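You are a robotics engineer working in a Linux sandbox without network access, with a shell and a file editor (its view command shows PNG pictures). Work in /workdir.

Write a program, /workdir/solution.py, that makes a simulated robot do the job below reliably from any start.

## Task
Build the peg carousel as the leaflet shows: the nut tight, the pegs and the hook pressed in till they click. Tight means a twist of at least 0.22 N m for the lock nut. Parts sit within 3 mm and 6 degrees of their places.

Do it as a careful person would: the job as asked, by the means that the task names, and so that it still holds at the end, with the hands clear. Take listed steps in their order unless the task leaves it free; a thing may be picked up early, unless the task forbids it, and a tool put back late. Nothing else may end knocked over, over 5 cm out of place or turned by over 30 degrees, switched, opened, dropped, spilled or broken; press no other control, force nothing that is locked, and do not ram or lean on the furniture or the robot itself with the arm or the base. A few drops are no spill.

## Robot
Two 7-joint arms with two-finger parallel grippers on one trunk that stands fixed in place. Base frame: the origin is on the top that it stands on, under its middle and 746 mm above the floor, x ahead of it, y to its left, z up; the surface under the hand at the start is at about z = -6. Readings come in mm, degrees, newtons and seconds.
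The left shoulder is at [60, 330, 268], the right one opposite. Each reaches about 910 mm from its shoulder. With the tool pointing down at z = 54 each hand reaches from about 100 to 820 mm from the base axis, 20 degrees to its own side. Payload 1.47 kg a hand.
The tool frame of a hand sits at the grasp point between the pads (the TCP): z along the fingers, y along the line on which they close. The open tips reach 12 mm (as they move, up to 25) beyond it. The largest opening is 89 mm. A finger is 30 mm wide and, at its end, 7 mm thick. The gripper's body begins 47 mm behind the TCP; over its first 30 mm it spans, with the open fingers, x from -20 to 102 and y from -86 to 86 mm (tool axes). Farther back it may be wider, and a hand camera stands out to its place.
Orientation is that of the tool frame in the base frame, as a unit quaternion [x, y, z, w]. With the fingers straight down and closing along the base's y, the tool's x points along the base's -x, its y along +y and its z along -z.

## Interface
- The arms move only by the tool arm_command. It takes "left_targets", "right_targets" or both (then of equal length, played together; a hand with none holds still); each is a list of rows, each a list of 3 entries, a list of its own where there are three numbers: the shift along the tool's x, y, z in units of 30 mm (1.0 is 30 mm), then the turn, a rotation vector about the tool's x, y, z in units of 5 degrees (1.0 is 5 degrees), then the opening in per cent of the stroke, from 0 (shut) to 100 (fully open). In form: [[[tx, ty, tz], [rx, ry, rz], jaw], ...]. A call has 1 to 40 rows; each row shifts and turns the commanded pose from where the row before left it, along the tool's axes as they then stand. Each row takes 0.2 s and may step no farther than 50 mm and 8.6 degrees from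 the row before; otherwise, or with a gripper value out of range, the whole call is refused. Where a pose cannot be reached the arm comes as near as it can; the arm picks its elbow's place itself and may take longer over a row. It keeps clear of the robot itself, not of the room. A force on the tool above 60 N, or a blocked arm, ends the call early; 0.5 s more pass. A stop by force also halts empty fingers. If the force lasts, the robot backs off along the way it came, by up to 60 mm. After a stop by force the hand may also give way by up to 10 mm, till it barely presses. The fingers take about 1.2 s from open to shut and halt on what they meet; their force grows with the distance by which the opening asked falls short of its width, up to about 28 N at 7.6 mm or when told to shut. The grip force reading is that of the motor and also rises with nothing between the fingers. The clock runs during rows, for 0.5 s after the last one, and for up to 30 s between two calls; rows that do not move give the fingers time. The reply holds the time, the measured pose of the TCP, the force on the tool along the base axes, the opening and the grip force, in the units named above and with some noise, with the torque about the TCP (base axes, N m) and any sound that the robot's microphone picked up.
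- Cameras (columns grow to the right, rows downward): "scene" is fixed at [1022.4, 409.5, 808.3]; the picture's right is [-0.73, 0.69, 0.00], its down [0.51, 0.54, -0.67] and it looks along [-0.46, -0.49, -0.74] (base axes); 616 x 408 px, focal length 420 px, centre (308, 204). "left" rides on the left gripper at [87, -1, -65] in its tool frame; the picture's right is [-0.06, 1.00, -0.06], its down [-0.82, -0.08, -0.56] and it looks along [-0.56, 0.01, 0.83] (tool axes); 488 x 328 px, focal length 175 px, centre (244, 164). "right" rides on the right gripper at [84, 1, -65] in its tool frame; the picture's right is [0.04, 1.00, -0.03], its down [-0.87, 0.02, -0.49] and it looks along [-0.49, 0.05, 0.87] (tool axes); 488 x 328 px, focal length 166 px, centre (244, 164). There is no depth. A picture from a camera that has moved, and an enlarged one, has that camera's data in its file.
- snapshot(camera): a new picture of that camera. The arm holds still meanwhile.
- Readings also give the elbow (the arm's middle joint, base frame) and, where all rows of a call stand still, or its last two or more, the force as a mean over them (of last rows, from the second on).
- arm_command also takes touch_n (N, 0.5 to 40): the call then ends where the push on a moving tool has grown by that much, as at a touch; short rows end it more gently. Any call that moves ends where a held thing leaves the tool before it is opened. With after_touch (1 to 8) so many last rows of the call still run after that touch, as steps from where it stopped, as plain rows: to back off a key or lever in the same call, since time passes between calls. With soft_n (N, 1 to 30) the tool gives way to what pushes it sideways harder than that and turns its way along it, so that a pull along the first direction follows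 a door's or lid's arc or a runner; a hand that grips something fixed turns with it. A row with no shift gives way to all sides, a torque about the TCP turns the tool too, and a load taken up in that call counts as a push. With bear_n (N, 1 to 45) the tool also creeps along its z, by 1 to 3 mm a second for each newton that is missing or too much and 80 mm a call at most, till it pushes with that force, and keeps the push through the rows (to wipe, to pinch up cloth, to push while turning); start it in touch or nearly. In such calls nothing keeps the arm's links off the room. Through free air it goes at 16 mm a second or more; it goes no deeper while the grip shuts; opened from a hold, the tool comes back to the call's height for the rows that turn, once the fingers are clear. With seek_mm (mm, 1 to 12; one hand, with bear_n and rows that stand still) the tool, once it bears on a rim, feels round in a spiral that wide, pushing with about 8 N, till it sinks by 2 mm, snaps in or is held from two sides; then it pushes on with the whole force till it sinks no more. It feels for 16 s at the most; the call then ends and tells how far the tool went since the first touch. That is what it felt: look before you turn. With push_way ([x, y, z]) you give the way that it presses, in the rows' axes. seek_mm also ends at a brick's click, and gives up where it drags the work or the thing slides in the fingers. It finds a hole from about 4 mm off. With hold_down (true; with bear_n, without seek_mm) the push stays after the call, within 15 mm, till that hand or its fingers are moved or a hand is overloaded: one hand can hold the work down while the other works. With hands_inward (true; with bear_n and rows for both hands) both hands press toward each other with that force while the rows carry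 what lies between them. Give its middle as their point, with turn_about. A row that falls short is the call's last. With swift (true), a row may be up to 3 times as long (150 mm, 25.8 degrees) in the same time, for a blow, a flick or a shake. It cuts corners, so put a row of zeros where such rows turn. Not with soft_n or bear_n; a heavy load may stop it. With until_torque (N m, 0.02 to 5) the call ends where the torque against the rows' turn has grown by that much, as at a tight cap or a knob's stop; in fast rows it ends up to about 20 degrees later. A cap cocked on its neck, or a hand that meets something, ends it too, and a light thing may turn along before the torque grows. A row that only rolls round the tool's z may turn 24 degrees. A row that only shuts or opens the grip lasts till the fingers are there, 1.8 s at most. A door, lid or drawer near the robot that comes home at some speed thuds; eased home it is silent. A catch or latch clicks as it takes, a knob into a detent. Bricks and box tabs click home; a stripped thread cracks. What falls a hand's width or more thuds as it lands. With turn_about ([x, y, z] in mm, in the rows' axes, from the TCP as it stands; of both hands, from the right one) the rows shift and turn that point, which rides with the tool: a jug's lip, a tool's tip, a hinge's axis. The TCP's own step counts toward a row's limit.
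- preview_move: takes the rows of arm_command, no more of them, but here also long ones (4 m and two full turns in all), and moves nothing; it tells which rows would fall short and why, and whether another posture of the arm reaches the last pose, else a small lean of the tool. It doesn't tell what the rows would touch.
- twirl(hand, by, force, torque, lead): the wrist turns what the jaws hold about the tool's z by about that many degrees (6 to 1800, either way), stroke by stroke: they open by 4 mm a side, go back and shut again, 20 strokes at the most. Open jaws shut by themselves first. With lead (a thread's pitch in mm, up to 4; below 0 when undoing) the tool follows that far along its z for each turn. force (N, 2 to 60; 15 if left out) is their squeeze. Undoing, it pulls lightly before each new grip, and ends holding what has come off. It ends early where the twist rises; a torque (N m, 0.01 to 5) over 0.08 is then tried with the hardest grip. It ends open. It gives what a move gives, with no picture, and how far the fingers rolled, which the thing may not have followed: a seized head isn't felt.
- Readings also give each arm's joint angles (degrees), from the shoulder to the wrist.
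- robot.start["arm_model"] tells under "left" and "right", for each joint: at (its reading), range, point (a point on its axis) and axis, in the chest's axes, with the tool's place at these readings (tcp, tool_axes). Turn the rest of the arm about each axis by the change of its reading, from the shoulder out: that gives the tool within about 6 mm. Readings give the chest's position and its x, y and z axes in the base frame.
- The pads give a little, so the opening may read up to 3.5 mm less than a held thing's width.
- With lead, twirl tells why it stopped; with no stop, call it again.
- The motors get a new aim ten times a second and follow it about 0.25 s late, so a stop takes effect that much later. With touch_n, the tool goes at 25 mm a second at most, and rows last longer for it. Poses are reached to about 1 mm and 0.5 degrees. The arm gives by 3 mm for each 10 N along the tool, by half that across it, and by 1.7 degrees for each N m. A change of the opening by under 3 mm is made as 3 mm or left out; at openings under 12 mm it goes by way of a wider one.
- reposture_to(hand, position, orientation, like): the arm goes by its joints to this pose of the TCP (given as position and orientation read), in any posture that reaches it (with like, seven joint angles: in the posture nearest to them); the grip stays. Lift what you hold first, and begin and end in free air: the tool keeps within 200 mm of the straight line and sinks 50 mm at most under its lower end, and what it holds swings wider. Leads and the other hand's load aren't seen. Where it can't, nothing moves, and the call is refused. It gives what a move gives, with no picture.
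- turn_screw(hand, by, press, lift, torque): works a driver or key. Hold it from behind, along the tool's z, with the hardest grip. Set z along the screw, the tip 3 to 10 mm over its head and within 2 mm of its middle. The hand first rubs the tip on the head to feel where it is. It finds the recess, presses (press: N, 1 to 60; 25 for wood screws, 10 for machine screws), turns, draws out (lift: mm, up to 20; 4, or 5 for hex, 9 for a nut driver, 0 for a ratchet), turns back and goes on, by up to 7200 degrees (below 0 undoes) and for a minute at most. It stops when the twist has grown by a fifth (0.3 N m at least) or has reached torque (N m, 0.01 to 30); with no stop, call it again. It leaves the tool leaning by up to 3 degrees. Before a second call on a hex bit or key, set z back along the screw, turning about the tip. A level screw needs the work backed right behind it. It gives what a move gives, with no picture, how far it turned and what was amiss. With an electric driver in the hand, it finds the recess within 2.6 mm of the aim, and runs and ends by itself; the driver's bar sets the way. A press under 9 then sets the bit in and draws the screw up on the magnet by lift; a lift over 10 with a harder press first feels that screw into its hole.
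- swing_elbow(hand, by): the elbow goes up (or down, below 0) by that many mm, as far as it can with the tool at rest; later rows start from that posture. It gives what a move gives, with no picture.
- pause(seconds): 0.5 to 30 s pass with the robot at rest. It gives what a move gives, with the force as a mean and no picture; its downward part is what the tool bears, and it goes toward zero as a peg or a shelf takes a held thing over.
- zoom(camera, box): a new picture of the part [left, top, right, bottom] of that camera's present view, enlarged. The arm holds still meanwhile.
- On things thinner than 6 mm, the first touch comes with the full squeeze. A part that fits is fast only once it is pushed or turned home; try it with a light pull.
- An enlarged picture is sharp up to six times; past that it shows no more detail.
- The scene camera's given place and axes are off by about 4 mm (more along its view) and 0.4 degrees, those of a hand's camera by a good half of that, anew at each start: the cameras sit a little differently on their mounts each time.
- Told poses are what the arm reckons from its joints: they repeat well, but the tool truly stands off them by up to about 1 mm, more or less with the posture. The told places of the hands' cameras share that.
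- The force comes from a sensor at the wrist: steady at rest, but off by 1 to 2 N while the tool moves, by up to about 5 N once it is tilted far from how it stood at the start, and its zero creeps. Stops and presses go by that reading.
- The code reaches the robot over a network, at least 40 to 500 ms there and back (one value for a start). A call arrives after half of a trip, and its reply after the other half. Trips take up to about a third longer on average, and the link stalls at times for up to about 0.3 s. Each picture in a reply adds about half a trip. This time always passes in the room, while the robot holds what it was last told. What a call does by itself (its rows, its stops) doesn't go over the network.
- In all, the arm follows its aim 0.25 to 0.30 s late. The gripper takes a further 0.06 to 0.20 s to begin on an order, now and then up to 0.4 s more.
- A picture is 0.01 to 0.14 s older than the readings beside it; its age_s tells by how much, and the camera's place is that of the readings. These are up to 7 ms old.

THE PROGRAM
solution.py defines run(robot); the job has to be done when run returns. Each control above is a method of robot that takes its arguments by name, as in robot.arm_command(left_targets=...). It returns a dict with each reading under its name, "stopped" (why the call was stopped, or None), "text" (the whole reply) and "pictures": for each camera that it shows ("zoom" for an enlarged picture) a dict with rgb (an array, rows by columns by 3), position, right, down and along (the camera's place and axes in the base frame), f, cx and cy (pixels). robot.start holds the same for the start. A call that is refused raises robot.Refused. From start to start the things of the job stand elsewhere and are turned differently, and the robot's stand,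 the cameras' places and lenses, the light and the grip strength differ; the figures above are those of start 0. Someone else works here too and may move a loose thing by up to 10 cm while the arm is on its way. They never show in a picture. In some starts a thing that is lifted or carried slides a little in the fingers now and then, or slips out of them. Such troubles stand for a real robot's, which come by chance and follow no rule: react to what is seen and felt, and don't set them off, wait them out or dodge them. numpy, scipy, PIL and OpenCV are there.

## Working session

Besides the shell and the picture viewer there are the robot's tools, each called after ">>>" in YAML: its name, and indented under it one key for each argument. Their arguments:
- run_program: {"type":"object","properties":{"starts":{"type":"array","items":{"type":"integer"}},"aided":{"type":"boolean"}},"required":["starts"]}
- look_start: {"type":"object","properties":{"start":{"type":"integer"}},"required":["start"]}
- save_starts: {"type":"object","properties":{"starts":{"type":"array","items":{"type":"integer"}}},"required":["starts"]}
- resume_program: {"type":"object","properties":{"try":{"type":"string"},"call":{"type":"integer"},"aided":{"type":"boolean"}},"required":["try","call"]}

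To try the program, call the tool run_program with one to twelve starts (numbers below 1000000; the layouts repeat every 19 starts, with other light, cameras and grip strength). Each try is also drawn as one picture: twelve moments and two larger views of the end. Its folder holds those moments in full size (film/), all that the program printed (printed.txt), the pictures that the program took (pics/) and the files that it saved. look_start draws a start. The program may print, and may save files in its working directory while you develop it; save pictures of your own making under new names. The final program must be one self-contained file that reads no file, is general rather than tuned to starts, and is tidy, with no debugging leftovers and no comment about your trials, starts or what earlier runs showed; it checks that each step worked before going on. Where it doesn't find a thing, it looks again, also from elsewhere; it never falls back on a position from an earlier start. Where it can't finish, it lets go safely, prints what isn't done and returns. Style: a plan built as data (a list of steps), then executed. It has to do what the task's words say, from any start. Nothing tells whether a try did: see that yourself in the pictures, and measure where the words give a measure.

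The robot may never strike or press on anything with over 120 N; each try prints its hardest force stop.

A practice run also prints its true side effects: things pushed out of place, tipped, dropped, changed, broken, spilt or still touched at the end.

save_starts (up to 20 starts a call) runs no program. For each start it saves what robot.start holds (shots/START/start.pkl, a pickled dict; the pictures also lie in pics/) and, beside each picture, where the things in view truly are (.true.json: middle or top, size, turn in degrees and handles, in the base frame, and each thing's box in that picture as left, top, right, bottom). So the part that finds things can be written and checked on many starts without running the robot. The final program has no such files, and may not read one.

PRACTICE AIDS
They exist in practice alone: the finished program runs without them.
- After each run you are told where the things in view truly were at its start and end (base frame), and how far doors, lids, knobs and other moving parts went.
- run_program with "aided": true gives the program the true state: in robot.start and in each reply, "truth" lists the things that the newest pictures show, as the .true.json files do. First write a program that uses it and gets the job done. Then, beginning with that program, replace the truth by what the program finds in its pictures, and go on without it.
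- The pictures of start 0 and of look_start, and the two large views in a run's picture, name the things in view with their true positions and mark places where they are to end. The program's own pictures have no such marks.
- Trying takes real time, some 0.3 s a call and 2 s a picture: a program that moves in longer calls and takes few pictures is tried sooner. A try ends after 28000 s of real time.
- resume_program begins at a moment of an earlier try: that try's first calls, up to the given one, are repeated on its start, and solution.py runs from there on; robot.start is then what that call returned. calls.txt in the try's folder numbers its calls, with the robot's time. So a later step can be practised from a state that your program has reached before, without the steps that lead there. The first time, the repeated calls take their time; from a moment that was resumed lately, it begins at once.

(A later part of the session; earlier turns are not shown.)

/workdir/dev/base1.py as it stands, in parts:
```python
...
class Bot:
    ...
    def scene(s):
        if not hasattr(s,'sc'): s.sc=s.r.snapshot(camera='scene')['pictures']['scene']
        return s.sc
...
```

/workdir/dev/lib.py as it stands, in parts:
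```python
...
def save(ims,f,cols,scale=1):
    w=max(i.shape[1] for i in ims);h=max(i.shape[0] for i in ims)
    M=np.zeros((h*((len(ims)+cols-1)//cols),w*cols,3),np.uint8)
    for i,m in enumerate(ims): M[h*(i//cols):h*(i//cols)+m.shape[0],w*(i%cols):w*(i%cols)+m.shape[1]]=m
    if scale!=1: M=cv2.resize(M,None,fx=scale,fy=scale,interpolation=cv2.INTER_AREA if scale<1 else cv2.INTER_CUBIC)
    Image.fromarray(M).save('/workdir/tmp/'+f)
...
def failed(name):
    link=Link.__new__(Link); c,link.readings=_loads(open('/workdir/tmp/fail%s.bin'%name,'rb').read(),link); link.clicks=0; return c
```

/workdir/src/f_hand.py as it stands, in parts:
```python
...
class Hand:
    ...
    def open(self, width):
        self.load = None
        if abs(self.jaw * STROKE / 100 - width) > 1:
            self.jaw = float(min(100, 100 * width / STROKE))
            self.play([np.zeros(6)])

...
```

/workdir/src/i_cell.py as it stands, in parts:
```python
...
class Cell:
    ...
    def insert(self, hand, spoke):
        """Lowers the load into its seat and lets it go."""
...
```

>>> run_program:
  starts: [2,3,4,5,7,8,9,10,12,13,15,16]
  aided: true

```text
start 2: the program ran to its end; ended at 1611 s after 1012 calls; force stops 0; side effects: none; picture: runs/017_start2/film.png
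truly, at the start (base frame, mm): carousel arm middle [563.0, -134.0, 25.0], turned -98.0 degrees; carousel arm middle [516.0, -100.0, 25.0], turned 77.0 degrees; carousel arm middle [475.0, -91.0, 25.0], turned 77.0 degrees; carousel arm middle [457.0, 9.0, 16.0], turned -20.0 degrees; carousel arm middle [393.0, -72.0, 25.0], turned 77.0 degrees; carousel arm middle [352.0, -63.0, 25.0], turned 77.0 degrees; hanging peg middle [552.0, 398.0, 50.0], turned 172.0 degrees; hanging peg middle [518.0, 455.0, 50.0], turned -153.0 degrees; hanging peg middle [452.0, 372.0, 50.0], turned 109.0 degrees; hanging peg middle [542.0, 351.0, 50.0], turned -13.0 degrees; hanging peg middle [608.0, 435.0, 50.0], turned 1.0 degrees; hanging peg middle [644.0, 336.0, 19.0], turned -134.0 degrees; hanging peg middle [449.0, 493.0, 18.0], turned 77.0 degrees; hanging peg middle [587.0, 341.0, 50.0], turned -106.0 degrees; hanging peg middle [635.0, 406.0, 19.0], turned -151.0 degrees; hanging peg middle [592.0, 309.0, 19.0], turned 163.0 degrees
truly, at the end (base frame, mm): carousel arm middle [459.0, 206.0, 67.0], turned 135.0 degrees; carousel arm middle [493.0, 84.0, 67.0], turned -103.0 degrees; carousel arm middle [562.0, 103.0, 67.0], turned -45.0 degrees; carousel arm middle [531.0, 224.0, 67.0], turned 73.0 degrees; carousel arm middle [441.0, 134.0, 67.0], turned -163.0 degrees; carousel arm middle [581.0, 172.0, 67.0], turned 15.0 degrees; hanging peg middle [461.0, 204.0, 58.0], turned 125.0 degrees; hanging peg middle [530.0, 221.0, 58.0], turned -155.0 degrees; hanging peg middle [443.0, 135.0, 58.0], turned 93.0 degrees; hanging peg middle [578.0, 172.0, 58.0], turned -46.0 degrees; hanging peg middle [560.0, 105.0, 58.0], turned -62.0 degrees; hanging peg middle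 [494.0, 86.0, 58.0], turned -167.0 degrees; hanging peg middle [484.0, 42.0, 58.0], turned 47.0 degrees; hanging peg middle [399.0, 121.0, 58.0], turned -124.0 degrees; hanging peg middle [544.0, 266.0, 58.0], turned 67.0 degrees; hanging peg middle [592.0, 73.0, 58.0], turned 139.0 degrees
end 2324 s 1012 calls

start 3: the program ran to its end; ended at 1346 s after 920 calls; force stops 0; side effects: yellow towel was pushed out of place; picture: runs/017_start3/film.png
truly, at the start (base frame, mm): carousel arm middle [637.0, -277.0, 20.0], turned 98.0 degrees; carousel arm middle [563.0, -226.0, 19.0], turned -98.0 degrees; carousel arm middle [459.0, -207.0, 10.0], turned 175.0 degrees; carousel arm middle [512.0, -294.0, 20.0], turned 98.0 degrees; carousel arm middle [470.0, -299.0, 20.0], turned 98.0 degrees; carousel arm middle [453.0, -393.0, 5.0], turned -164.0 degrees; hanging peg middle [506.0, 156.0, 44.0], turned -70.0 degrees; hanging peg middle [613.0, 172.0, 8.0], turned 14.0 degrees; hanging peg middle [369.0, 137.0, 44.0], turned -157.0 degrees; hanging peg middle [460.0, 150.0, 44.0], turned 146.0 degrees; hanging peg middle [522.0, 261.0, 13.0], turned -89.0 degrees; hanging peg middle [554.0, 170.0, 13.0], turned -132.0 degrees; hanging peg middle [527.0, 210.0, 13.0], turned 178.0 degrees; hanging peg middle [362.0, 185.0, 44.0], turned 167.0 degrees; hanging peg middle [455.0, 101.0, 13.0], turned -2.0 degrees; hanging peg middle [447.0, 245.0, 44.0], turned -32.0 degrees
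truly, at the end (base frame, mm): carousel arm middle [444.0, -93.0, 62.0], turned -140.0 degrees; carousel arm middle [489.0, 26.0, 62.0], turned 99.0 degrees; carousel arm middle [432.0, -21.0, 62.0], turned 160.0 degrees; carousel arm middle [515.0, -117.0, 62.0], turned -77.0 degrees; carousel arm middle [569.0, -71.0, 62.0], turned -19.0 degrees; carousel arm middle [556.0, 0.0, 62.0], turned 39.0 degrees; hanging peg middle [554.0, -2.0, 52.0], turned -84.0 degrees; hanging peg middle [514.0, -115.0, 52.0], turned 1.0 degrees; hanging peg middle [434.0, -22.0, 52.0], turned 176.0 degrees; hanging peg middle [489.0, 23.0, 52.0], turned 133.0 degrees; hanging peg middle [446.0, -91.0, 52.0], turned -120.0 degrees; hanging peg middle [566.0, -70.0, 52.0], turned -8.0 degrees; hanging peg middle [482.0, 69.0, 52.0], turned 140.0 degrees; hanging peg middle [610.0, -85.0, 52.0], turned 95.0 degrees; hanging peg middle [524.0, -160.0, 52.0], turned -163.0 degrees; hanging peg middle [590.0, 27.0, 52.0], turned -90.0 degrees
end 2161 s 920 calls

start 4: the program ran to its end; ended at 1536 s after 992 calls; force stops 0; side effects: none; picture: runs/017_start4/film.png
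truly, at the start (base frame, mm): carousel arm middle [645.0, -307.0, 17.0], turned -99.0 degrees; carousel arm middle [583.0, -292.0, 18.0], turned 97.0 degrees; carousel arm middle [541.0, -297.0, 18.0], turned 97.0 degrees; carousel arm middle [623.0, -115.0, 8.0], turned 100.0 degrees; carousel arm middle [459.0, -204.0, 8.0], turned -174.0 degrees; carousel arm middle [416.0, -311.0, 18.0], turned 97.0 degrees; hanging peg middle [406.0, 185.0, 42.0], turned -147.0 degrees; hanging peg middle [590.0, 192.0, 11.0], turned -98.0 degrees; hanging peg middle [412.0, 138.0, 42.0], turned 155.0 degrees; hanging peg middle [503.0, 148.0, 42.0], turned 47.0 degrees; hanging peg middle [539.0, 195.0, 11.0], turned -154.0 degrees; hanging peg middle [498.0, 196.0, 42.0], turned 71.0 degrees; hanging peg middle [575.0, 153.0, 11.0], turned -81.0 degrees; hanging peg middle [404.0, 91.0, 11.0], turned -169.0 degrees; hanging peg middle [361.0, 180.0, 42.0], turned -110.0 degrees; hanging peg middle [447.0, 238.0, 42.0], turned -34.0 degrees
truly, at the end (base frame, mm): carousel arm middle [429.0, -22.0, 60.0], turned 154.0 degrees; carousel arm middle [498.0, -127.0, 60.0], turned -85.0 degrees; carousel arm middle [558.0, -87.0, 60.0], turned -26.0 degrees; carousel arm middle [493.0, 18.0, 60.0], turned 90.0 degrees; carousel arm middle [554.0, -15.0, 60.0], turned 35.0 degrees; carousel arm middle [433.0, -94.0, 60.0], turned -147.0 degrees; hanging peg middle [493.0, 15.0, 50.0], turned -136.0 degrees; hanging peg middle [498.0, -125.0, 50.0], turned 168.0 degrees; hanging peg middle [431.0, -24.0, 50.0], turned 138.0 degrees; hanging peg middle [435.0, -93.0, 50.0], turned 44.0 degrees; hanging peg middle [556.0, -86.0, 50.0], turned -120.0 degrees; hanging peg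 middle [552.0, -16.0, 50.0], turned 54.0 degrees; hanging peg middle [502.0, -171.0, 50.0], turned -10.0 degrees; hanging peg middle [597.0, -106.0, 50.0], turned 47.0 degrees; hanging peg middle [396.0, -118.0, 50.0], turned -173.0 degrees; hanging peg middle [492.0, 61.0, 50.0], turned -70.0 degrees
end 2402 s 992 calls

start 5: the program ran to its end; ended at 1369 s after 900 calls; force stops 0; side effects: none; picture: runs/017_start5/film.png
truly, at the start (base frame, mm): carousel arm middle [640.0, -295.0, 19.0], turned 94.0 degrees; carousel arm middle [598.0, -298.0, 19.0], turned 94.0 degrees; carousel arm middle [511.0, -303.0, 9.0], turned 157.0 degrees; carousel arm middle [686.0, -382.0, -2.0], turned 21.0 degrees; carousel arm middle [617.0, -188.0, 9.0], turned -150.0 degrees; carousel arm middle [380.0, -349.0, 4.0], turned 90.0 degrees; hanging peg middle [400.0, 185.0, 43.0], turned 54.0 degrees; hanging peg middle [443.0, 236.0, 43.0], turned -131.0 degrees; hanging peg middle [569.0, 242.0, 12.0], turned 30.0 degrees; hanging peg middle [495.0, 143.0, 43.0], turned -111.0 degrees; hanging peg middle [397.0, 233.0, 43.0], turned 5.0 degrees; hanging peg middle [540.0, 146.0, 43.0], turned -19.0 degrees; hanging peg middle [534.0, 242.0, 43.0], turned -66.0 degrees; hanging peg middle [403.0, 137.0, 43.0], turned 174.0 degrees; hanging peg middle [537.0, 194.0, 43.0], turned 12.0 degrees; hanging peg middle [574.0, 181.0, 12.0], turned -168.0 degrees
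truly, at the end (base frame, mm): carousel arm middle [524.0, -129.0, 61.0], turned -85.0 degrees; carousel arm middle [584.0, -90.0, 61.0], turned -26.0 degrees; carousel arm middle [580.0, -17.0, 61.0], turned 34.0 degrees; carousel arm middle [458.0, -96.0, 61.0], turned -147.0 degrees; carousel arm middle [455.0, -23.0, 61.0], turned 153.0 degrees; carousel arm middle [516.0, 16.0, 61.0], turned 94.0 degrees; hanging peg middle [582.0, -88.0, 51.0], turned 8.0 degrees; hanging peg middle [457.0, -24.0, 51.0], turned -176.0 degrees; hanging peg middle [516.0, 14.0, 51.0], turned 4.0 degrees; hanging peg middle [578.0, -18.0, 51.0], turned -126.0 degrees; hanging peg middle [461.0, -94.0, 51.0], turned -39.0 degrees; hanging peg middle [524.0, -126.0, 51.0], turned -82.0 degrees; hanging peg middle [616.0, 7.0, 51.0], turned -125.0 degrees; hanging peg middle [416.0, -3.0, 51.0], turned 158.0 degrees; hanging peg middle [422.0, -120.0, 51.0], turned -49.0 degrees; hanging peg middle [623.0, -109.0, 51.0], turned 130.0 degrees
end 2153 s 900 calls

start 7: the program ran to its end; ended at 480 s after 401 calls; force stops 0; side effects: none; picture: runs/017_start7/film.png
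truly, at the start (base frame, mm): carousel arm middle [701.0, -79.0, 5.0], turned 134.0 degrees; carousel arm middle [699.0, -239.0, 9.0], turned 165.0 degrees; carousel arm middle [600.0, -139.0, 19.0], turned 99.0 degrees; carousel arm middle [558.0, -145.0, 19.0], turned 99.0 degrees; carousel arm middle [532.0, -28.0, 10.0], turned 30.0 degrees; carousel arm middle [449.0, -210.0, 4.0], turned -99.0 degrees; hanging peg middle [445.0, 337.0, 44.0], turned -6.0 degrees; hanging peg middle [407.0, 283.0, 44.0], turned -106.0 degrees; hanging peg middle [453.0, 290.0, 44.0], turned -69.0 degrees; hanging peg middle [498.0, 297.0, 44.0], turned -160.0 degrees; hanging peg middle [483.0, 392.0, 44.0], turned 66.0 degrees; hanging peg middle [536.0, 351.0, 44.0], turned 29.0 degrees; hanging peg middle [392.0, 377.0, 44.0], turned -6.0 degrees; hanging peg middle [438.0, 385.0, 44.0], turned -42.0 degrees; hanging peg middle [400.0, 330.0, 44.0], turned 108.0 degrees; hanging peg middle [529.0, 399.0, 44.0], turned 45.0 degrees
truly, at the end (base frame, mm): carousel arm middle [594.0, 149.0, 61.0], turned 41.0 degrees; carousel arm middle [699.0, -239.0, 9.0], turned 166.0 degrees; carousel arm middle [553.0, 30.0, 61.0], turned -80.0 degrees; carousel arm middle [608.0, 77.0, 61.0], turned -20.0 degrees; carousel arm middle [470.0, 125.0, 61.0], turned 161.0 degrees; carousel arm middle [484.0, 54.0, 61.0], turned -140.0 degrees; hanging peg middle [445.0, 337.0, 44.0], turned -6.0 degrees; hanging peg middle [407.0, 283.0, 44.0], turned -106.0 degrees; hanging peg middle [452.0, 290.0, 44.0], turned -69.0 degrees; hanging peg middle [498.0, 297.0, 44.0], turned -160.0 degrees; hanging peg middle [483.0, 392.0, 44.0], turned 66.0 degrees; hanging peg middle [536.0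, 351.0, 44.0], turned 29.0 degrees; hanging peg middle [392.0, 378.0, 44.0], turned -6.0 degrees; hanging peg middle [437.0, 385.0, 44.0], turned -42.0 degrees; hanging peg middle [399.0, 330.0, 44.0], turned 108.0 degrees; hanging peg middle [528.0, 399.0, 44.0], turned 45.0 degrees
FAILED 8
end 842 s 401 calls

start 8: the program ran to its end; ended at 1493 s after 778 calls; force stops 0; side effects: none; picture: runs/017_start8/film.png
truly, at the start (base frame, mm): carousel arm middle [608.0, -309.0, 26.0], turned -103.0 degrees; carousel arm middle [566.0, -280.0, 26.0], turned 85.0 degrees; carousel arm middle [525.0, -276.0, 26.0], turned 85.0 degrees; carousel arm middle [483.0, -272.0, 26.0], turned 85.0 degrees; carousel arm middle [468.0, -163.0, 16.0], turned -9.0 degrees; carousel arm middle [407.0, -249.0, 26.0], turned 67.0 degrees; hanging peg middle [417.0, 216.0, 19.0], turned -88.0 degrees; hanging peg middle [643.0, 170.0, 19.0], turned 134.0 degrees; hanging peg middle [578.0, 167.0, 51.0], turned 156.0 degrees; hanging peg middle [491.0, 223.0, 51.0], turned 111.0 degrees; hanging peg middle [587.0, 263.0, 51.0], turned 8.0 degrees; hanging peg middle [582.0, 215.0, 51.0], turned 147.0 degrees; hanging peg middle [449.0, 275.0, 51.0], turned 17.0 degrees; hanging peg middle [532.0, 171.0, 51.0], turned -116.0 degrees; hanging peg middle [441.0, 180.0, 51.0], turned 149.0 degrees; hanging peg middle [633.0, 212.0, 19.0], turned 11.0 degrees
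truly, at the end (base frame, mm): carousel arm middle [594.0, -2.0, 68.0], turned 21.0 degrees; carousel arm middle [518.0, -101.0, 68.0], turned -96.0 degrees; carousel arm middle [583.0, -74.0, 68.0], turned -39.0 degrees; carousel arm middle [459.0, -57.0, 68.0], turned -156.0 degrees; carousel arm middle [470.0, 16.0, 68.0], turned 142.0 degrees; carousel arm middle [539.0, 43.0, 68.0], turned 79.0 degrees; hanging peg middle [581.0, -73.0, 59.0], turned -153.0 degrees; hanging peg middle [518.0, -98.0, 59.0], turned 134.0 degrees; hanging peg middle [462.0, -56.0, 59.0], turned 124.0 degrees; hanging peg middle [539.0, 40.0, 59.0], turned 91.0 degrees; hanging peg middle [472.0, 15.0, 59.0], turned -9.0 degrees; hanging peg middle [591.0, -3.0, 59.0], turned 159.0 degrees; hanging peg middle [420.0, -74.0, 59.0], turned -30.0 degrees; hanging peg middle [634.0, 14.0, 59.0], turned -104.0 degrees; hanging peg middle [617.0, -101.0, 59.0], turned 175.0 degrees; hanging peg middle [514.0, -144.0, 59.0], turned 32.0 degrees
end 2116 s 778 calls

start 9: the program ran to its end; ended at 1425 s after 914 calls; force stops 0; side effects: none; picture: runs/017_start9/film.png
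truly, at the start (base frame, mm): carousel arm middle [673.0, -251.0, 4.0], turned -86.0 degrees; carousel arm middle [605.0, -104.0, 9.0], turned 110.0 degrees; carousel arm middle [523.0, -236.0, 19.0], turned 91.0 degrees; carousel arm middle [481.0, -236.0, 19.0], turned 91.0 degrees; carousel arm middle [416.0, -123.0, 9.0], turned -38.0 degrees; carousel arm middle [363.0, -293.0, 10.0], turned -114.0 degrees; hanging peg middle [436.0, 257.0, 44.0], turned -11.0 degrees; hanging peg middle [577.0, 177.0, 12.0], turned -84.0 degrees; hanging peg middle [564.0, 226.0, 12.0], turned -104.0 degrees; hanging peg middle [482.0, 258.0, 44.0], turned 143.0 degrees; hanging peg middle [527.0, 307.0, 44.0], turned 119.0 degrees; hanging peg middle [634.0, 221.0, 7.0], turned -57.0 degrees; hanging peg middle [564.0, 295.0, 12.0], turned -170.0 degrees; hanging peg middle [390.0, 256.0, 44.0], turned 21.0 degrees; hanging peg middle [391.0, 208.0, 44.0], turned -3.0 degrees; hanging peg middle [481.0, 306.0, 44.0], turned 29.0 degrees
truly, at the end (base frame, mm): carousel arm middle [503.0, 83.0, 61.0], turned 87.0 degrees; carousel arm middle [435.0, -24.0, 61.0], turned -151.0 degrees; carousel arm middle [498.0, -62.0, 61.0], turned -91.0 degrees; carousel arm middle [561.0, -29.0, 61.0], turned -33.0 degrees; carousel arm middle [565.0, 42.0, 61.0], turned 26.0 degrees; carousel arm middle [438.0, 49.0, 61.0], turned 148.0 degrees; hanging peg middle [503.0, 80.0, 52.0], turned -13.0 degrees; hanging peg middle [558.0, -28.0, 52.0], turned 39.0 degrees; hanging peg middle [438.0, -23.0, 52.0], turned -147.0 degrees; hanging peg middle [440.0, 48.0, 52.0], turned 126.0 degrees; hanging peg middle [562.0, 41.0, 52.0], turned 102.0 degrees; hanging peg middle [498.0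, -59.0, 52.0], turned 172.0 degrees; hanging peg middle [497.0, -105.0, 51.0], turned 125.0 degrees; hanging peg middle [604.0, 61.0, 51.0], turned -42.0 degrees; hanging peg middle [398.0, -45.0, 51.0], turned -67.0 degrees; hanging peg middle [506.0, 126.0, 51.0], turned 25.0 degrees
end 2153 s 914 calls

start 10: the program ran to its end; ended at 2546 s after 1682 calls; force stops 2, the hardest at 158 N; side effects: none; picture: runs/017_start10/film.png
truly, at the start (base frame, mm): carousel arm middle [568.0, -237.0, 24.0], turned 79.0 degrees; carousel arm middle [527.0, -229.0, 24.0], turned 79.0 degrees; carousel arm middle [486.0, -221.0, 24.0], turned 79.0 degrees; carousel arm middle [444.0, -213.0, 24.0], turned 79.0 degrees; carousel arm middle [403.0, -205.0, 24.0], turned 79.0 degrees; carousel arm middle [362.0, -198.0, 24.0], turned 79.0 degrees; hanging peg middle [582.0, 215.0, 49.0], turned -7.0 degrees; hanging peg middle [509.0, 326.0, 49.0], turned 39.0 degrees; hanging peg middle [546.0, 271.0, 49.0], turned -164.0 degrees; hanging peg middle [537.0, 223.0, 49.0], turned 180.0 degrees; hanging peg middle [464.0, 335.0, 49.0], turned 70.0 degrees; hanging peg middle [634.0, 298.0, 17.0], turned -98.0 degrees; hanging peg middle [600.0, 309.0, 49.0], turned -30.0 degrees; hanging peg middle [437.0, 202.0, 17.0], turned 140.0 degrees; hanging peg middle [651.0, 222.0, 17.0], turned 14.0 degrees; hanging peg middle [491.0, 232.0, 49.0], turned -78.0 degrees
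truly, at the end (base frame, mm): carousel arm middle [497.0, -47.0, 66.0], turned -100.0 degrees; carousel arm middle [565.0, -23.0, 66.0], turned -40.0 degrees; carousel arm middle [441.0, 1.0, 66.0], turned -160.0 degrees; carousel arm middle [579.0, 49.0, 66.0], turned 20.0 degrees; carousel arm middle [456.0, 73.0, 66.0], turned 139.0 degrees; carousel arm middle [524.0, 96.0, 66.0], turned 79.0 degrees; hanging peg middle [444.0, 2.0, 57.0], turned 137.0 degrees; hanging peg middle [509.0, 326.0, 49.0], turned 39.0 degrees; hanging peg middle [497.0, -44.0, 57.0], turned 136.0 degrees; hanging peg middle [563.0, -21.0, 57.0], turned 43.0 degrees; hanging peg middle [464.0, 335.0, 49.0], turned 70.0 degrees; hanging peg middle [458.0, 71.0, 57.0], turned -51.0 degrees; hanging peg middle [598.0, -51.0, 58.0], turned -90.0 degrees; hanging peg middle [532.0, 139.0, 57.0], turned 171.0 degrees; hanging peg middle [489.0, -89.0, 58.0], turned 20.0 degrees; hanging peg middle [620.0, 63.0, 57.0], turned -138.0 degrees
FAILED 14
FAILED 16
20 1.000000e+00]]), width=66, is_round=False, cost=2)], spins=range(0, 360, 15), entry=54, bed=<<run_path>.Shape object at 0x7f11e0ae5550>, lean=45), 5)

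FAILED 20
22 1.000000e+00]]), width=66, is_round=False, cost=2)], spins=range(0, 360, 15), entry=54, bed=<<run_path>.Shape object at 0x7f11e0ae5550>, lean=45), 0)

FAILED 22
29 1.000000e+00]]), width=66, is_round=False, cost=2)], spins=range(0, 360, 15), entry=54, bed=<<run_path>.Shape object at 0x7f11e0ae5550>, lean=45), 5)

FAILED 29
30 1.000000e+00]]), width=66, is_round=False, cost=2)], spins=range(0, 360, 15), entry=54, bed=<<run_path>.Shape object at 0x7f11e0ae5550>, lean=45), 0)

FAILED 30
31 1.000000e+00]]), width=66, is_round=False, cost=2)], spins=range(0, 360, 15), entry=54, bed=<<run_path>.Shape object at 0x7f11e0ae5550>, lean=45), 5)

FAILED 31
33 1.000000e+00]]), width=66, is_round=False, cost=2)], spins=range(0, 360, 15), entry=54, bed=<<run_path>.Shape object at 0x7f11e0ae5550>, lean=45), 5)

FAILED 33
end 3508 s 1682 calls

start 12: the program ran to its end; ended at 128 s after 102 calls; force stops 2, the hardest at 83 N; side effects: airer is still touched; picture: runs/017_start12/film.png
truly, at the start (base frame, mm): carousel arm middle [566.0, -296.0, 22.0], turned 81.0 degrees; carousel arm middle [525.0, -290.0, 22.0], turned 81.0 degrees; carousel arm middle [592.0, -192.0, 9.0], turned -13.0 degrees; carousel arm middle [442.0, -277.0, 22.0], turned 81.0 degrees; carousel arm middle [401.0, -270.0, 22.0], turned 81.0 degrees; carousel arm middle [359.0, -263.0, 22.0], turned 81.0 degrees; hanging peg middle [483.0, 217.0, 47.0], turned 18.0 degrees; hanging peg middle [536.0, 258.0, 47.0], turned -85.0 degrees; hanging peg middle [621.0, 252.0, 16.0], turned -179.0 degrees; hanging peg middle [615.0, 210.0, 16.0], turned -15.0 degrees; hanging peg middle [647.0, 158.0, 16.0], turned -91.0 degrees; hanging peg middle [566.0, 156.0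, 47.0], turned -97.0 degrees; hanging peg middle [403.0, 272.0, 10.0], turned -177.0 degrees; hanging peg middle [396.0, 153.0, 15.0], turned -171.0 degrees; hanging peg middle [438.0, 225.0, 47.0], turned 137.0 degrees; hanging peg middle [574.0, 203.0, 47.0], turned -4.0 degrees
truly, at the end (base frame, mm): carousel arm middle [566.0, -296.0, 22.0], turned 81.0 degrees; carousel arm middle [525.0, -290.0, 22.0], turned 81.0 degrees; carousel arm middle [592.0, -192.0, 9.0], turned -13.0 degrees; carousel arm middle [442.0, -277.0, 22.0], turned 81.0 degrees; carousel arm middle [401.0, -270.0, 22.0], turned 81.0 degrees; carousel arm middle [359.0, -263.0, 22.0], turned 81.0 degrees; hanging peg middle [483.0, 217.0, 47.0], turned 18.0 degrees; hanging peg middle [536.0, 258.0, 47.0], turned -85.0 degrees; hanging peg middle [621.0, 252.0, 16.0], turned -179.0 degrees; hanging peg middle [615.0, 210.0, 16.0], turned -15.0 degrees; hanging peg middle [647.0, 158.0, 16.0], turned -91.0 degrees; hanging peg middle [566.0, 156.0, 47.0], turned -97.0 degrees; hanging peg middle [403.0, 272.0, 10.0], turned -177.0 degrees; hanging peg middle [396.0, 153.0, 15.0], turned -171.0 degrees; hanging peg middle [438.0, 225.0, 47.0], turned 137.0 degrees; hanging peg middle [574.0, 203.0, 47.0], turned -4.0 degrees
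FAILED 2
end 361 s 102 calls

start 13: the program ran to its end; ended at 1298 s after 821 calls; force stops 0; side effects: none; picture: runs/017_start13/film.png
truly, at the start (base frame, mm): carousel arm middle [666.0, -208.0, 10.0], turned 116.0 degrees; carousel arm middle [576.0, -152.0, 20.0], turned 101.0 degrees; carousel arm middle [524.0, -141.0, 20.0], turned 106.0 degrees; carousel arm middle [622.0, -6.0, 4.0], turned 125.0 degrees; carousel arm middle [490.0, -247.0, 17.0], turned 86.0 degrees; carousel arm middle [411.0, -183.0, 20.0], turned 101.0 degrees; hanging peg middle [480.0, 395.0, 14.0], turned 34.0 degrees; hanging peg middle [463.0, 281.0, 45.0], turned -20.0 degrees; hanging peg middle [310.0, 350.0, 45.0], turned 161.0 degrees; hanging peg middle [539.0, 291.0, 14.0], turned -155.0 degrees; hanging peg middle [445.0, 376.0, 45.0], turned 114.0 degrees; hanging peg middle [409.0, 320.0, 45.0], turned -46.0 degrees; hanging peg middle [328.0, 255.0, 45.0], turned 168.0 degrees; hanging peg middle [373.0, 264.0, 45.0], turned 163.0 degrees; hanging peg middle [494.0, 310.0, 14.0], turned -179.0 degrees; hanging peg middle [400.0, 367.0, 45.0], turned 102.0 degrees
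truly, at the end (base frame, mm): carousel arm middle [464.0, 152.0, 62.0], turned 93.0 degrees; carousel arm middle [534.0, 48.0, 62.0], turned -26.0 degrees; carousel arm middle [528.0, 121.0, 62.0], turned 36.0 degrees; carousel arm middle [403.0, 110.0, 62.0], turned 155.0 degrees; carousel arm middle [410.0, 36.0, 62.0], turned -142.0 degrees; carousel arm middle [476.0, 7.0, 62.0], turned -83.0 degrees; hanging peg middle [532.0, 49.0, 53.0], turned 159.0 degrees; hanging peg middle [412.0, 38.0, 53.0], turned -69.0 degrees; hanging peg middle [405.0, 109.0, 53.0], turned 97.0 degrees; hanging peg middle [476.0, 10.0, 53.0], turned -145.0 degrees; hanging peg middle [526.0, 120.0, 53.0], turned 72.0 degrees; hanging peg middle [464.0, 149.0, 53.0], turned -81.0 degrees; hanging peg middle [376.0, 10.0, 53.0], turned 178.0 degrees; hanging peg middle [363.0, 129.0, 53.0], turned 128.0 degrees; hanging peg middle [482.0, -36.0, 53.0], turned -173.0 degrees; hanging peg middle [563.0, 147.0, 53.0], turned 112.0 degrees
end 2100 s 821 calls

start 15: the program ran to its end; ended at 1584 s after 1116 calls; force stops 0; side effects: none; picture: runs/017_start15/film.png
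truly, at the start (base frame, mm): carousel arm middle [676.0, -147.0, 21.0], turned -92.0 degrees; carousel arm middle [609.0, -140.0, 22.0], turned 118.0 degrees; carousel arm middle [647.0, -37.0, 9.0], turned 43.0 degrees; carousel arm middle [540.0, -177.0, 22.0], turned 105.0 degrees; carousel arm middle [485.0, -171.0, 21.0], turned 92.0 degrees; carousel arm middle [459.0, -236.0, 22.0], turned 107.0 degrees; hanging peg middle [344.0, 233.0, 47.0], turned -22.0 degrees; hanging peg middle [376.0, 291.0, 47.0], turned -52.0 degrees; hanging peg middle [363.0, 338.0, 47.0], turned -31.0 degrees; hanging peg middle [433.0, 257.0, 47.0], turned 111.0 degrees; hanging peg middle [477.0, 269.0, 47.0], turned 106.0 degrees; hanging peg middle [547.0, 296.0, 15.0], turned -87.0 degrees; hanging peg middle [319.0, 326.0, 47.0], turned -114.0 degrees; hanging peg middle [332.0, 279.0, 47.0], turned -120.0 degrees; hanging peg middle [388.0, 245.0, 47.0], turned 85.0 degrees; hanging peg middle [529.0, 252.0, 15.0], turned 161.0 degrees
truly, at the end (base frame, mm): carousel arm middle [424.0, 73.0, 64.0], turned 176.0 degrees; carousel arm middle [569.0, 60.0, 64.0], turned -6.0 degrees; carousel arm middle [465.0, 132.0, 64.0], turned 116.0 degrees; carousel arm middle [529.0, 2.0, 64.0], turned -63.0 degrees; carousel arm middle [456.0, 7.0, 64.0], turned -124.0 degrees; carousel arm middle [538.0, 126.0, 64.0], turned 55.0 degrees; hanging peg middle [457.0, 9.0, 55.0], turned -70.0 degrees; hanging peg middle [427.0, 73.0, 55.0], turned -72.0 degrees; hanging peg middle [467.0, 130.0, 55.0], turned -17.0 degrees; hanging peg middle [537.0, 124.0, 55.0], turned 78.0 degrees; hanging peg middle [567.0, 60.0, 55.0], turned 115.0 degrees; hanging peg middle [528.0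, 4.0, 55.0], turned -155.0 degrees; hanging peg middle [381.0, 76.0, 55.0], turned -151.0 degrees; hanging peg middle [563.0, 162.0, 55.0], turned -110.0 degrees; hanging peg middle [446.0, 171.0, 55.0], turned 96.0 degrees; hanging peg middle [613.0, 56.0, 55.0], turned 92.0 degrees
end 2516 s 1116 calls

start 16: the program ran to its end; ended at 1685 s after 1130 calls; force stops 0; side effects: none; picture: runs/017_start16/film.png
truly, at the start (base frame, mm): carousel arm middle [550.0, -342.0, 22.0], turned 85.0 degrees; carousel arm middle [508.0, -338.0, 22.0], turned 85.0 degrees; carousel arm middle [466.0, -334.0, 22.0], turned 85.0 degrees; carousel arm middle [507.0, -448.0, 8.0], turned 23.0 degrees; carousel arm middle [400.0, -221.0, 12.0], turned -32.0 degrees; carousel arm middle [340.0, -322.0, 22.0], turned 85.0 degrees; hanging peg middle [388.0, 170.0, 46.0], turned -78.0 degrees; hanging peg middle [484.0, 209.0, 46.0], turned 121.0 degrees; hanging peg middle [429.0, 118.0, 46.0], turned 87.0 degrees; hanging peg middle [480.0, 161.0, 46.0], turned 169.0 degrees; hanging peg middle [600.0, 110.0, 15.0], turned -118.0 degrees; hanging peg middle [623.0, 174.0, 15.0], turned 98.0 degrees; hanging peg middle [392.0, 218.0, 46.0], turned -179.0 degrees; hanging peg middle [525.0, 63.0, 15.0], turned -9.0 degrees; hanging peg middle [438.0, 213.0, 46.0], turned 156.0 degrees; hanging peg middle [434.0, 165.0, 46.0], turned 168.0 degrees
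truly, at the end (base frame, mm): carousel arm middle [460.0, -160.0, 64.0], turned -96.0 degrees; carousel arm middle [525.0, -134.0, 64.0], turned -39.0 degrees; carousel arm middle [401.0, -115.0, 64.0], turned -158.0 degrees; carousel arm middle [481.0, -16.0, 64.0], turned 80.0 degrees; carousel arm middle [413.0, -42.0, 64.0], turned 141.0 degrees; carousel arm middle [538.0, -63.0, 64.0], turned 20.0 degrees; hanging peg middle [523.0, -132.0, 54.0], turned -23.0 degrees; hanging peg middle [535.0, -64.0, 54.0], turned 56.0 degrees; hanging peg middle [415.0, -43.0, 54.0], turned 69.0 degrees; hanging peg middle [404.0, -114.0, 54.0], turned 167.0 degrees; hanging peg middle [460.0, -157.0, 54.0], turned -105.0 degrees; hanging peg middle [481.0, -19.0, 54.0], turned 171.0 degrees; hanging peg middle [361.0, -131.0, 54.0], turned 177.0 degrees; hanging peg middle [455.0, -203.0, 54.0], turned -2.0 degrees; hanging peg middle [488.0, 26.0, 54.0], turned 152.0 degrees; hanging peg middle [380.0, -14.0, 54.0], turned 163.0 degrees
FAILED 35
36 00000e+00]]), width=46, is_round=False, cost=2)], spins=range(0, 360, 180), entry=11.5, bed=<<run_path>.Shape object at 0x7f3dd5891e10>, lean=30), 0)

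FAILED 36
end 2422 s 1130 calls
```

```bash
cd /workdir
for s in 2 3 4 5 7 8 9 10 12 13 15 16; do echo "== $s"; grep TROUBLE runs/017_start$s/log.txt | sed 's/ *[0-9]* *\([0-9]*\) *TROUBLE/\1/; s/set in //; s/the //g; s/ peg//g' | cut -c1-130; done
```

```text
== 2
499 red 1: red has to be taken anew
666 red 6: a hook lay in way
681 red 6: red has to be taken anew
756 press in red 2: left hand met something on its way
879 set hook on: hook is no longer where it was seen
883 set hook on: fingers cannot get at hook
883 set hook on: fingers cannot get at hook
939 set hook on: left arm was stopped: stopped in row 1 (left hand): held thing left tool; commanded pose is now measured one
965 set hook on: hook is no longer where it was seen
== 3
531 red 1: red has to be taken anew
662 red 6: a hook lay in way
681 red 6: right arm was stopped: stopped (right hand): arm was blocked (upper arm on something outside); commanded pose is now me
865 set hook on: hook is no longer where it was seen
== 4
222 set lock nut on: fingers shut to 0 mm on lock nut, not 36 mm
248 set lock nut on: lock nut is no longer where it was seen
365 yellow 1: yellow has to be taken anew
399 yellow 1: yellow cannot be seated as it is held
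420 yellow 1: right arm has no free way
453 yellow 1: yellow is no longer where it was seen
716 red 2: red has to be taken anew
== 5
200 arm 6: arm has to be taken anew
450 yellow 6: a hook lay in way
842 set hook on: hook is no longer where it was seen
== 7
189 arm 6: fingers cannot get at arm
233 arm 6: fingers cannot get at arm
275 arm 6: fingers cannot get at arm
317 arm 6: fingers cannot get at arm
359 arm 6: fingers cannot get at arm
401 arm 6: fingers cannot get at arm
401 Not done: arm 6, set lock nut on, tighten lock nut, set in yellow 1, set in yellow 2, set in yellow 3, set in yellow 4, set in
== 8
364 yellow 2: yellow has to be taken anew
== 9
153 arm 4: arm does not go into its seat
277 set lock nut on: left arm was stopped: stopped (left hand): arm was blocked (upper arm on something outside); commanded pose i
469 yellow 3: yellow has to be taken anew
== 10
377 yellow 1: yellow does not lie in fingers as it was taken
428 yellow 2: yellow is no longer where it was seen
484 yellow 3: yellow does not go into its seat
519 yellow 3: yellow is no longer where it was seen
672 yellow 4: a hook lay in way
686 yellow 4: yellow has to be taken anew
725 yellow 4: yellow does not lie in fingers as it was taken
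745 yellow 4: fingers shut to 0 mm on yellow, not 20 mm
761 yellow 4: fingers shut to 0 mm on yellow, not 20 mm
781 yellow 4: yellow does not lie in fingers as it was taken
818 yellow 5: yellow does not lie in fingers as it was taken
821 yellow 5: left arm was stopped: stopped in row 4 (left hand): arm was blocked (upper arm on something outside); commanded pose
850 yellow 5: yellow is no longer where it was seen
977 yellow 6: no yellow is to be seen
1058 yellow 6: no yellow is to be seen
1069 yellow 6: left arm was stopped: stopped (left hand): force on tool passed its limit at 158 N (readings are from after stop); 
1150 yellow 6: no yellow is to be seen
1233 yellow 6: no yellow is to be seen
1244 yellow 6: left arm was stopped: stopped (left hand): arm was blocked; commanded pose is now measured one
1340 red 2: red has to be taken anew
1364 red 2: red slipped out of fingers
1444 red 5: red does not lie in fingers as it was taken
1465 red 5: left arm was stopped: stopped (left hand): force on tool passed its limit at 153 N (readings are from after stop); com
1489 red 5: red is no longer where it was seen
== 12
37 find parts: left arm was stopped: stopped in row 3 (left hand): arm was blocked (hand on something outside); commanded pose is 
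50 find parts: left arm was stopped: stopped in row 3 (left hand): arm was blocked (hand on something outside); commanded pose is 
63 find parts: left arm was stopped: stopped in row 3 (left hand): force on tool passed its limit at 60 N (readings are from after
76 find parts: left arm was stopped: stopped in row 3 (left hand): force on tool passed its limit at 83 N (readings are from after
89 find parts: left arm was stopped: stopped in row 3 (left hand): arm was blocked (hand on something outside); commanded pose is 
102 find parts: left arm was stopped: stopped in row 3 (left hand): arm was blocked (hand on something outside); commanded pose is
102 Not done: find parts, arm 1, set in arm 2, set in arm 3, set in arm 4, set in arm 5, set in arm 6, set lock nut on, tighten lo
== 13
40 find parts: left arm was stopped: stopped (left hand): arm was blocked; commanded pose is now measured one
237 arm 6: arm does not go into its seat
== 15
222 set lock nut on: fingers cannot get at lock nut
265 set lock nut on: fingers cannot get at lock nut
307 set lock nut on: fingers cannot get at lock nut
349 set lock nut on: fingers cannot get at lock nut
613 yellow 6: yellow slipped out of fingers
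741 red 1: red has to be taken anew
1031 set hook on: left arm was stopped: stopped (left hand): arm was blocked; commanded pose is now measured one
== 16
514 yellow 6: no yellow is to be seen
917 set hook on: fingers cannot get at hook
961 set hook on: fingers cannot get at hook
1003 set hook on: fingers cannot get at hook
1045 set hook on: fingers cannot get at hook
1087 set hook on: fingers cannot get at hook
1129 set hook on: fingers cannot get at hook
```

View /workdir/runs/017_start12/film.png

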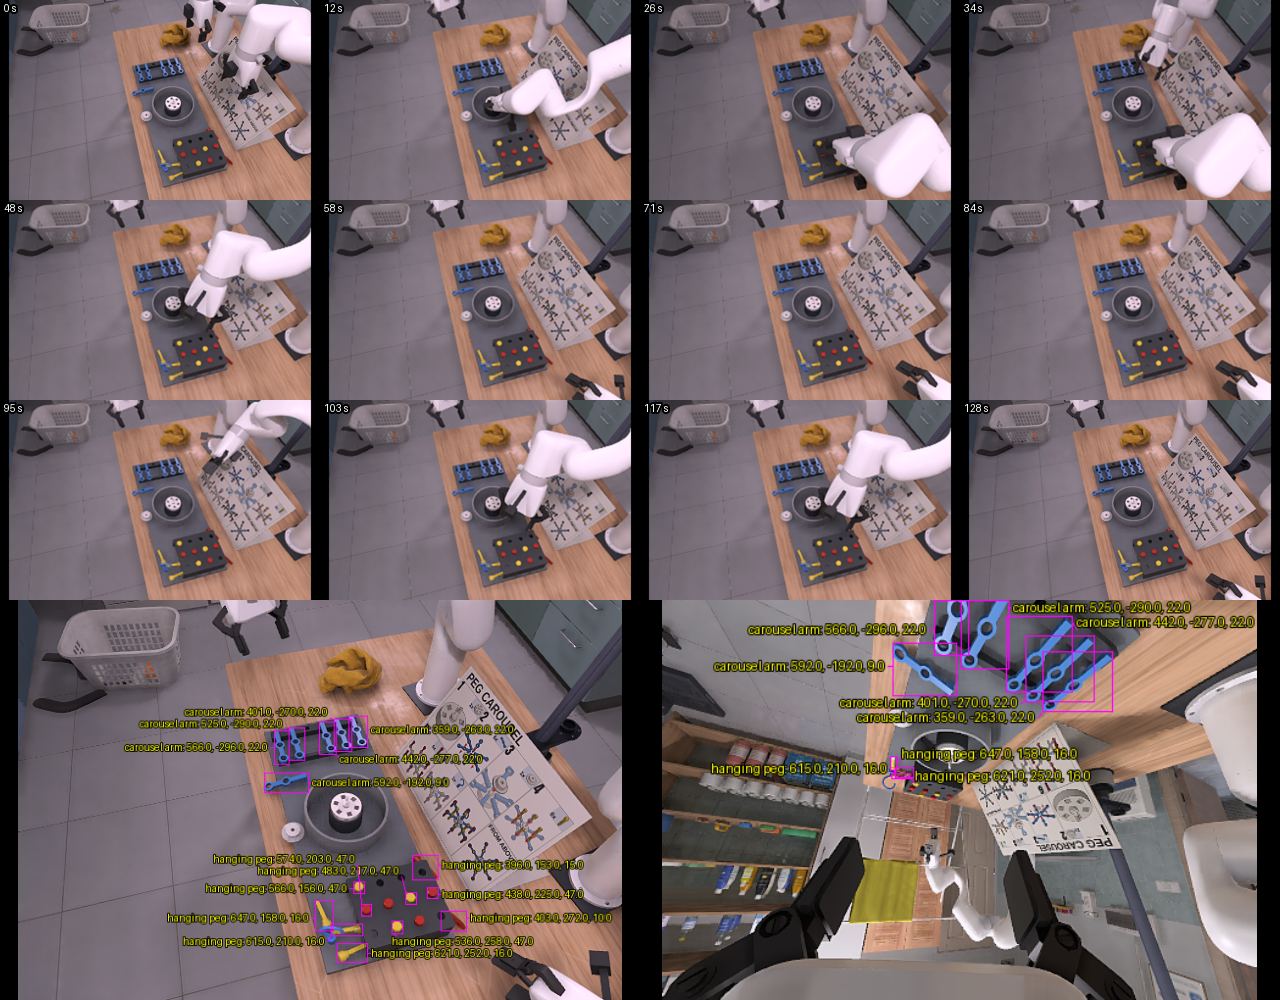

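```bash
cd /workdir; export OMP_NUM_THREADS=1 OPENBLAS_NUM_THREADS=1; for s in 3 9 10 12 13 15; do echo "== $s"; grep -E "^.{10} {7}(arm_co|repost)" runs/017_start$s/log.txt | grep -B1 -E "blocked|passed its" | sed "s/^ *[0-9]* *//; s/  */ /g; s/arm_co //; s/stopped.*hand): the//; s/; the comm.*//; s/Tz [-0-9.]* //" | cut -c1-150 | head -12; done
```

```text
== 3
== 9
== 10
== 12
== 13
== 15
```

```bash
cd /workdir; cat > dev/hits.sh <<'E'
#!/bin/bash
for r in "$@"; do echo "== $r"; grep -E " (arm_co|repost) " runs/$r/log.txt | grep -B1 -E "blocked|passed its" | grep -v '^--' | sed "s/^ *[0-9]* *//; s/  */ /g; s/arm_co //; s/stopped.*hand): the//; s/; the comm.*//; s/Tz [-0-9.]* //" | cut -c1-150 | head -${N:-10}; done
E
chmod +x dev/hits.sh; dev/hits.sh 017_start{3,9,10,13,15}; N=2 dev/hits.sh 017_start12; sed -n '/^ *[0-9]* *35 /,+3p' runs/017_start12/log.txt | cut -c1-150
```

```text
== 017_start3
680 r 3 [573.5 -399.7 393.1] F [-0.10 0.30 -1.40] w 36.40 J 
681 repost r 0 [646.9 -376.4 190.7] F [-0.40 0.50 -2.70] w 36.40 J [-26, 68, 9, 33, 43, 118, 31]  arm was blocked (upper arm on something outside)
== 017_start9
275 repost l 0 [673.1 217.6 131.1] F [0.10 0.40 -0.80] w 88.80 J [-4, 60, 3, 47, 33, 97, 54] {'the left upper arm leant on something, up to 24 N': '',
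277 repost l 0 [669.6 162.0 102.5] F [-0.80 -1.90 0.30] w 88.80 J [11, 63, 0, 38, 8, 96, 74]  arm was blocked (upper arm on something outside)
== 017_start10
820 repost l 0 [549.5 176.3 219.6] F [0.60 -0.20 0.10] w 19.20 J [-4, 36, 4, 77, 37, 104, 11] 
821 l 4 [627.0 149.3 130.9] F [0.60 0.00 0.10] w 19.20 J  arm was blocked (upper arm on something outside)
1064 repost l 0 [625.6 174.0 274.0] F [0.60 0.00 0.40] w 88.70 J [14, 17, 0, 87, 1, 69, -15] {'hardest press of base, trunk or arm so far': '62 N', 's
1069 repost l 0 [608.5 448.5 174.2] F [0.30 0.10 0.30] w 88.70 J [-30, 54, 5, 53, 32, 109, -46]  force on the tool passed its limit at 158 N (the read
1239 repost l 0 [625.3 174.5 274.2] F [0.10 0.30 0.50] w 88.70 J [15, 17, 0, 87, 1, 69, -15] {'hardest press of base, trunk or arm so far': '62 N', 's
1244 repost l 0 [601.8 472.4 180.5] F [0.30 0.10 0.20] w 88.70 J [-33, 56, 4, 50, 36, 113, -49]  arm was blocked
1460 repost l 0 [625.7 173.6 273.9] F [0.00 0.20 -0.20] w 88.70 J [12, 17, 3, 87, 0, 69, -15] {'hardest press of base, trunk or arm so far': '62 N', '
1465 repost l 0 [608.4 449.3 176.6] F [0.00 -0.20 -0.30] w 88.70 J [-30, 53, 5, 53, 32, 109, -46]  force on the tool passed its limit at 153 N (the re
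== 017_start13
35 repost l 0 [598.1 384.6 192.2] F [0.20 -0.20 0.00] w 88.80 J [-9, 34, 0, 72, 8, 94, 19] {'the left forearm leant on something, up to 5 N': ''}
40 repost l 0 [238.3 480.2 181.4] F [0.10 -0.30 -0.10] w 88.80 J [-75, -14, -3, 150, 35, 89, 118]  arm was blocked
== 017_start15
1026 repost l 0 [613.8 372.7 191.7] F [0.60 -0.10 -1.60] w 88.70 J [-8, 38, 0, 67, 8, 95, 20] 
1031 repost l 0 [248.7 451.4 188.4] F [1.20 1.70 0.40] w 88.70 J [-74, -22, -3, 156, 39, 89, 125]  arm was blocked
== 017_start12
36 repost l 0 [446.7 417.9 287.7] F [-0.40 0.00 -0.50] w 88.80 J [-35, 0, -6, 120, 49, 95, 148] 
37 l 3 [454.6 425.3 203.1] F [-0.60 0.10 -0.70] w 88.80 J  arm was blocked (hand on something outside)
  35   22       repost r 0  [562.3 -327.8 328.9] F [-0.50 -0.20 -0.10] Tz -0.05 w 88.80 J [-14, 16, -1, 85, 33, 98, 61]  
  36   23     sighting 0.98
  36   23   calibrated [501.2 -36.5 67.4 80.9 0.01 -0.29 0.06 -0.66 2.40 -0.50 -0.18 0.16 0.01 -0.01 0.29 -0.06 1.29 -2.34 -2.50 0.01 0.01 0.05] 0.37
  36   23   ==== STEP 2 find the parts t 43.00
  47   35       arm_co l 2  [389.7 12.3 288.1] F [0.20 0.30 0.00] Tz -0.02 w 88.80 J   
  50   36       repost l 0  [446.7 417.9 287.7] F [-0.40 0.00 -0.50] Tz 0.03 w 88.80 J [-35, 0, -6, 120, 49, 95, 148]  
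  54   37       arm_co l 3  [454.6 425.3 203.1] F [-0.60 0.10 -0.70] Tz 0.06 w 88.80 J  stopped in row 3 (left hand): the arm was blocked (hand on som
  54   37   TROUBLE find the parts: the left arm was stopped: stopped in row 3 (left hand): the arm was blocked (hand on something outside); the comma
```

```bash
cd /workdir; export OMP_NUM_THREADS=1 OPENBLAS_NUM_THREADS=1; grep -H "leant" runs/01[4-7]*/log.txt | sed "s/runs.//; s/.log.txt: *[0-9]*//; s/F \[.*J//; s/  */ /g; s/': ''.*//; s/leant on something, up to//; s/{'the//" | cut -c1-120 | head -40; python - <<'E'
import sys; sys.path.insert(0,'dev')
from lib import *
ims=[cv2.resize(np.array(Image.open(glob.glob('shots/%d/pics/*scene.png'%s)[0]))[...,:3],None,fx=.53,fy=.53,interpolation=cv2.INTER_AREA) for s in range(19)]
for i,m in enumerate(ims): cv2.putText(m,str(i),(3,18),0,.6,(255,0,255),2)
save(ims,'a.png',4)
E
```

```text
015_start11 2 repost r 0 [568.2 -459.5 330.5] [-29, 29, 1, 64, 29, 110, 54]  right upper arm  11 N
015_start11 4 repost l 0 [532.8 -89.1 194.2] [27, 27, 4, 92, 38, 57, 83]  right upper arm  5 N
015_start11 56 repost r 0 [246.3 -521.9 178.1] [-69, 7, -6, 131, 31, 100, 132]  right upper arm  4 N
015_start11 61 repost r 0 [633.6 -485.6 205.1] [-18, 56, 3, 33, 2, 112, 14]  right upper arm  13 N
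015_start11 66 repost r 0 [400.4 -376.5 171.3] [-9, -19, 2, 146, -1, 54, 113]  right upper arm  12 N
017_start10 821 arm_co l 4 [627.0 149.3 130.9] stopped in row 4 (left hand): the arm was blocked (upper arm on something
017_start10 822 repost l 0 [635.9 148.4 120.2] [-1, 70, 7, 35, 36, 109, 18]  left upper arm  63 N
017_start10 823 arm_co l 2 {'touch_n': 3} [635.7 148.6 57.6]  left upper arm  20 N
017_start10 824 arm_co l 1 [636.0 148.7 57.6]  left upper arm  9 N
017_start10 825 arm_co l 2 {'touch_n': 14} [635.0 148.2 119.6]  left upper arm  12 N
017_start10 988 repost l 0 [597.0 479.9 174.9] [-34, 58, 3, 48, 38, 115, -50]  left wrist  9 N
017_start10 993 repost l 0 [445.2 78.0 237.0] [32, -1, 4, 117, -10, 65, -77]  left forearm  10 N
017_start10 1069 repost l 0 [608.5 448.5 174.2] [-30, 54, 5, 53, 32, 109, -46] stopped (left hand): the force on the too
017_start10 1161 repost l 0 [597.0 479.7 176.5] [-34, 58, 4, 48, 37, 115, -50]  left wrist  14 N
017_start10 1163 arm_co l 1 [595.4 481.2 173.1]  left forearm  6 N
017_start10 1168 repost l 0 [343.8 373.5 165.6] [-47, -7, -2, 151, 52, 84, 140]  left wrist  13 N
017_start10 1244 repost l 0 [601.8 472.4 180.5] [-33, 56, 4, 50, 36, 113, -49] stopped (left hand): the arm was blocked;
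017_start10 1465 repost l 0 [608.4 449.3 176.6] [-30, 53, 5, 53, 32, 109, -46] stopped (left hand): the force on the too
017_start10 1466 repost l 0 [604.7 262.9 183.0] [-3, 13, 4, 111, 20, 50, -39]  left wrist  9 N
017_start10 1480 repost l 0 [596.4 481.0 175.0] [-35, 58, 5, 49, 36, 114, -50]  left forearm  5 N
017_start10 1485 repost l 0 [445.2 77.3 237.1] [34, -1, 3, 116, -11, 65, -77]  left forearm  9 N
017_start12 37 arm_co l 3 [454.6 425.3 203.1] stopped in row 3 (left hand): the arm was blocked (hand on something outsi
017_start12 38 repost l 0 [538.1 181.6 296.1] [18, -6, 5, 117, -21, 56, 64]  left wrist  11 N
017_start12 50 arm_co l 3 [448.2 417.2 208.7] stopped in row 3 (left hand): the arm was blocked (hand on something outsi
017_start12 51 repost l 0 [537.5 181.6 295.7] [22, -6, 1, 118, -22, 56, 64]  left wrist  10 N
017_start12 63 arm_co l 3 [446.8 418.1 208.9] stopped in row 3 (left hand): the force on the tool passed its limit at 60
017_start12 64 repost l 0 [537.9 181.1 295.9] [19, -6, 4, 117, -21, 56, 64]  left wrist  10 N
017_start12 76 arm_co l 3 [447.9 417.2 209.4] stopped in row 3 (left hand): the force on the tool passed its limit at 83
017_start12 77 repost l 0 [537.3 181.3 295.7] [21, -6, 2, 118, -22, 56, 64]  left wrist  17 N
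017_start12 89 arm_co l 3 [455.4 426.4 204.7] stopped in row 3 (left hand): the arm was blocked (hand on something outsi
017_start12 90 repost l 0 [538.2 181.7 296.1] [21, -6, 2, 117, -21, 56, 64]  left wrist  12 N
017_start12 102 arm_co l 3 [454.4 427.0 203.9] stopped in row 3 (left hand): the arm was blocked (hand on something outs
017_start13 30 repost l 0 [309.3 171.5 256.2] [49, -62, 7, 169, -40, 53, 33]  left forearm  4 N
017_start13 35 repost l 0 [598.1 384.6 192.2] [-9, 34, 0, 72, 8, 94, 19]  left forearm  5 N
017_start13 40 repost l 0 [238.3 480.2 181.4] [-75, -14, -3, 150, 35, 89, 118] stopped (left hand): the arm was blocked;
017_start13 41 repost l 0 [420.1 293.4 295.3] [15, -27, 3, 135, -22, 69, 85]  left upper arm  14 N
017_start13 51 repost l 0 [598.3 384.3 192.6] [-9, 34, 0, 73, 7, 93, 19]  left forearm  5 N
017_start15 761 arm_co l 2 [623.5 -65.3 87.9]  left upper arm  5 N
017_start15 772 arm_co l 1 [624.1 -65.1 87.2]  left upper arm  5 N
017_start15 773 arm_co l 2 {'touch_n': 14} [642.7 -32.2 126.0]  left upper arm  4 N
```

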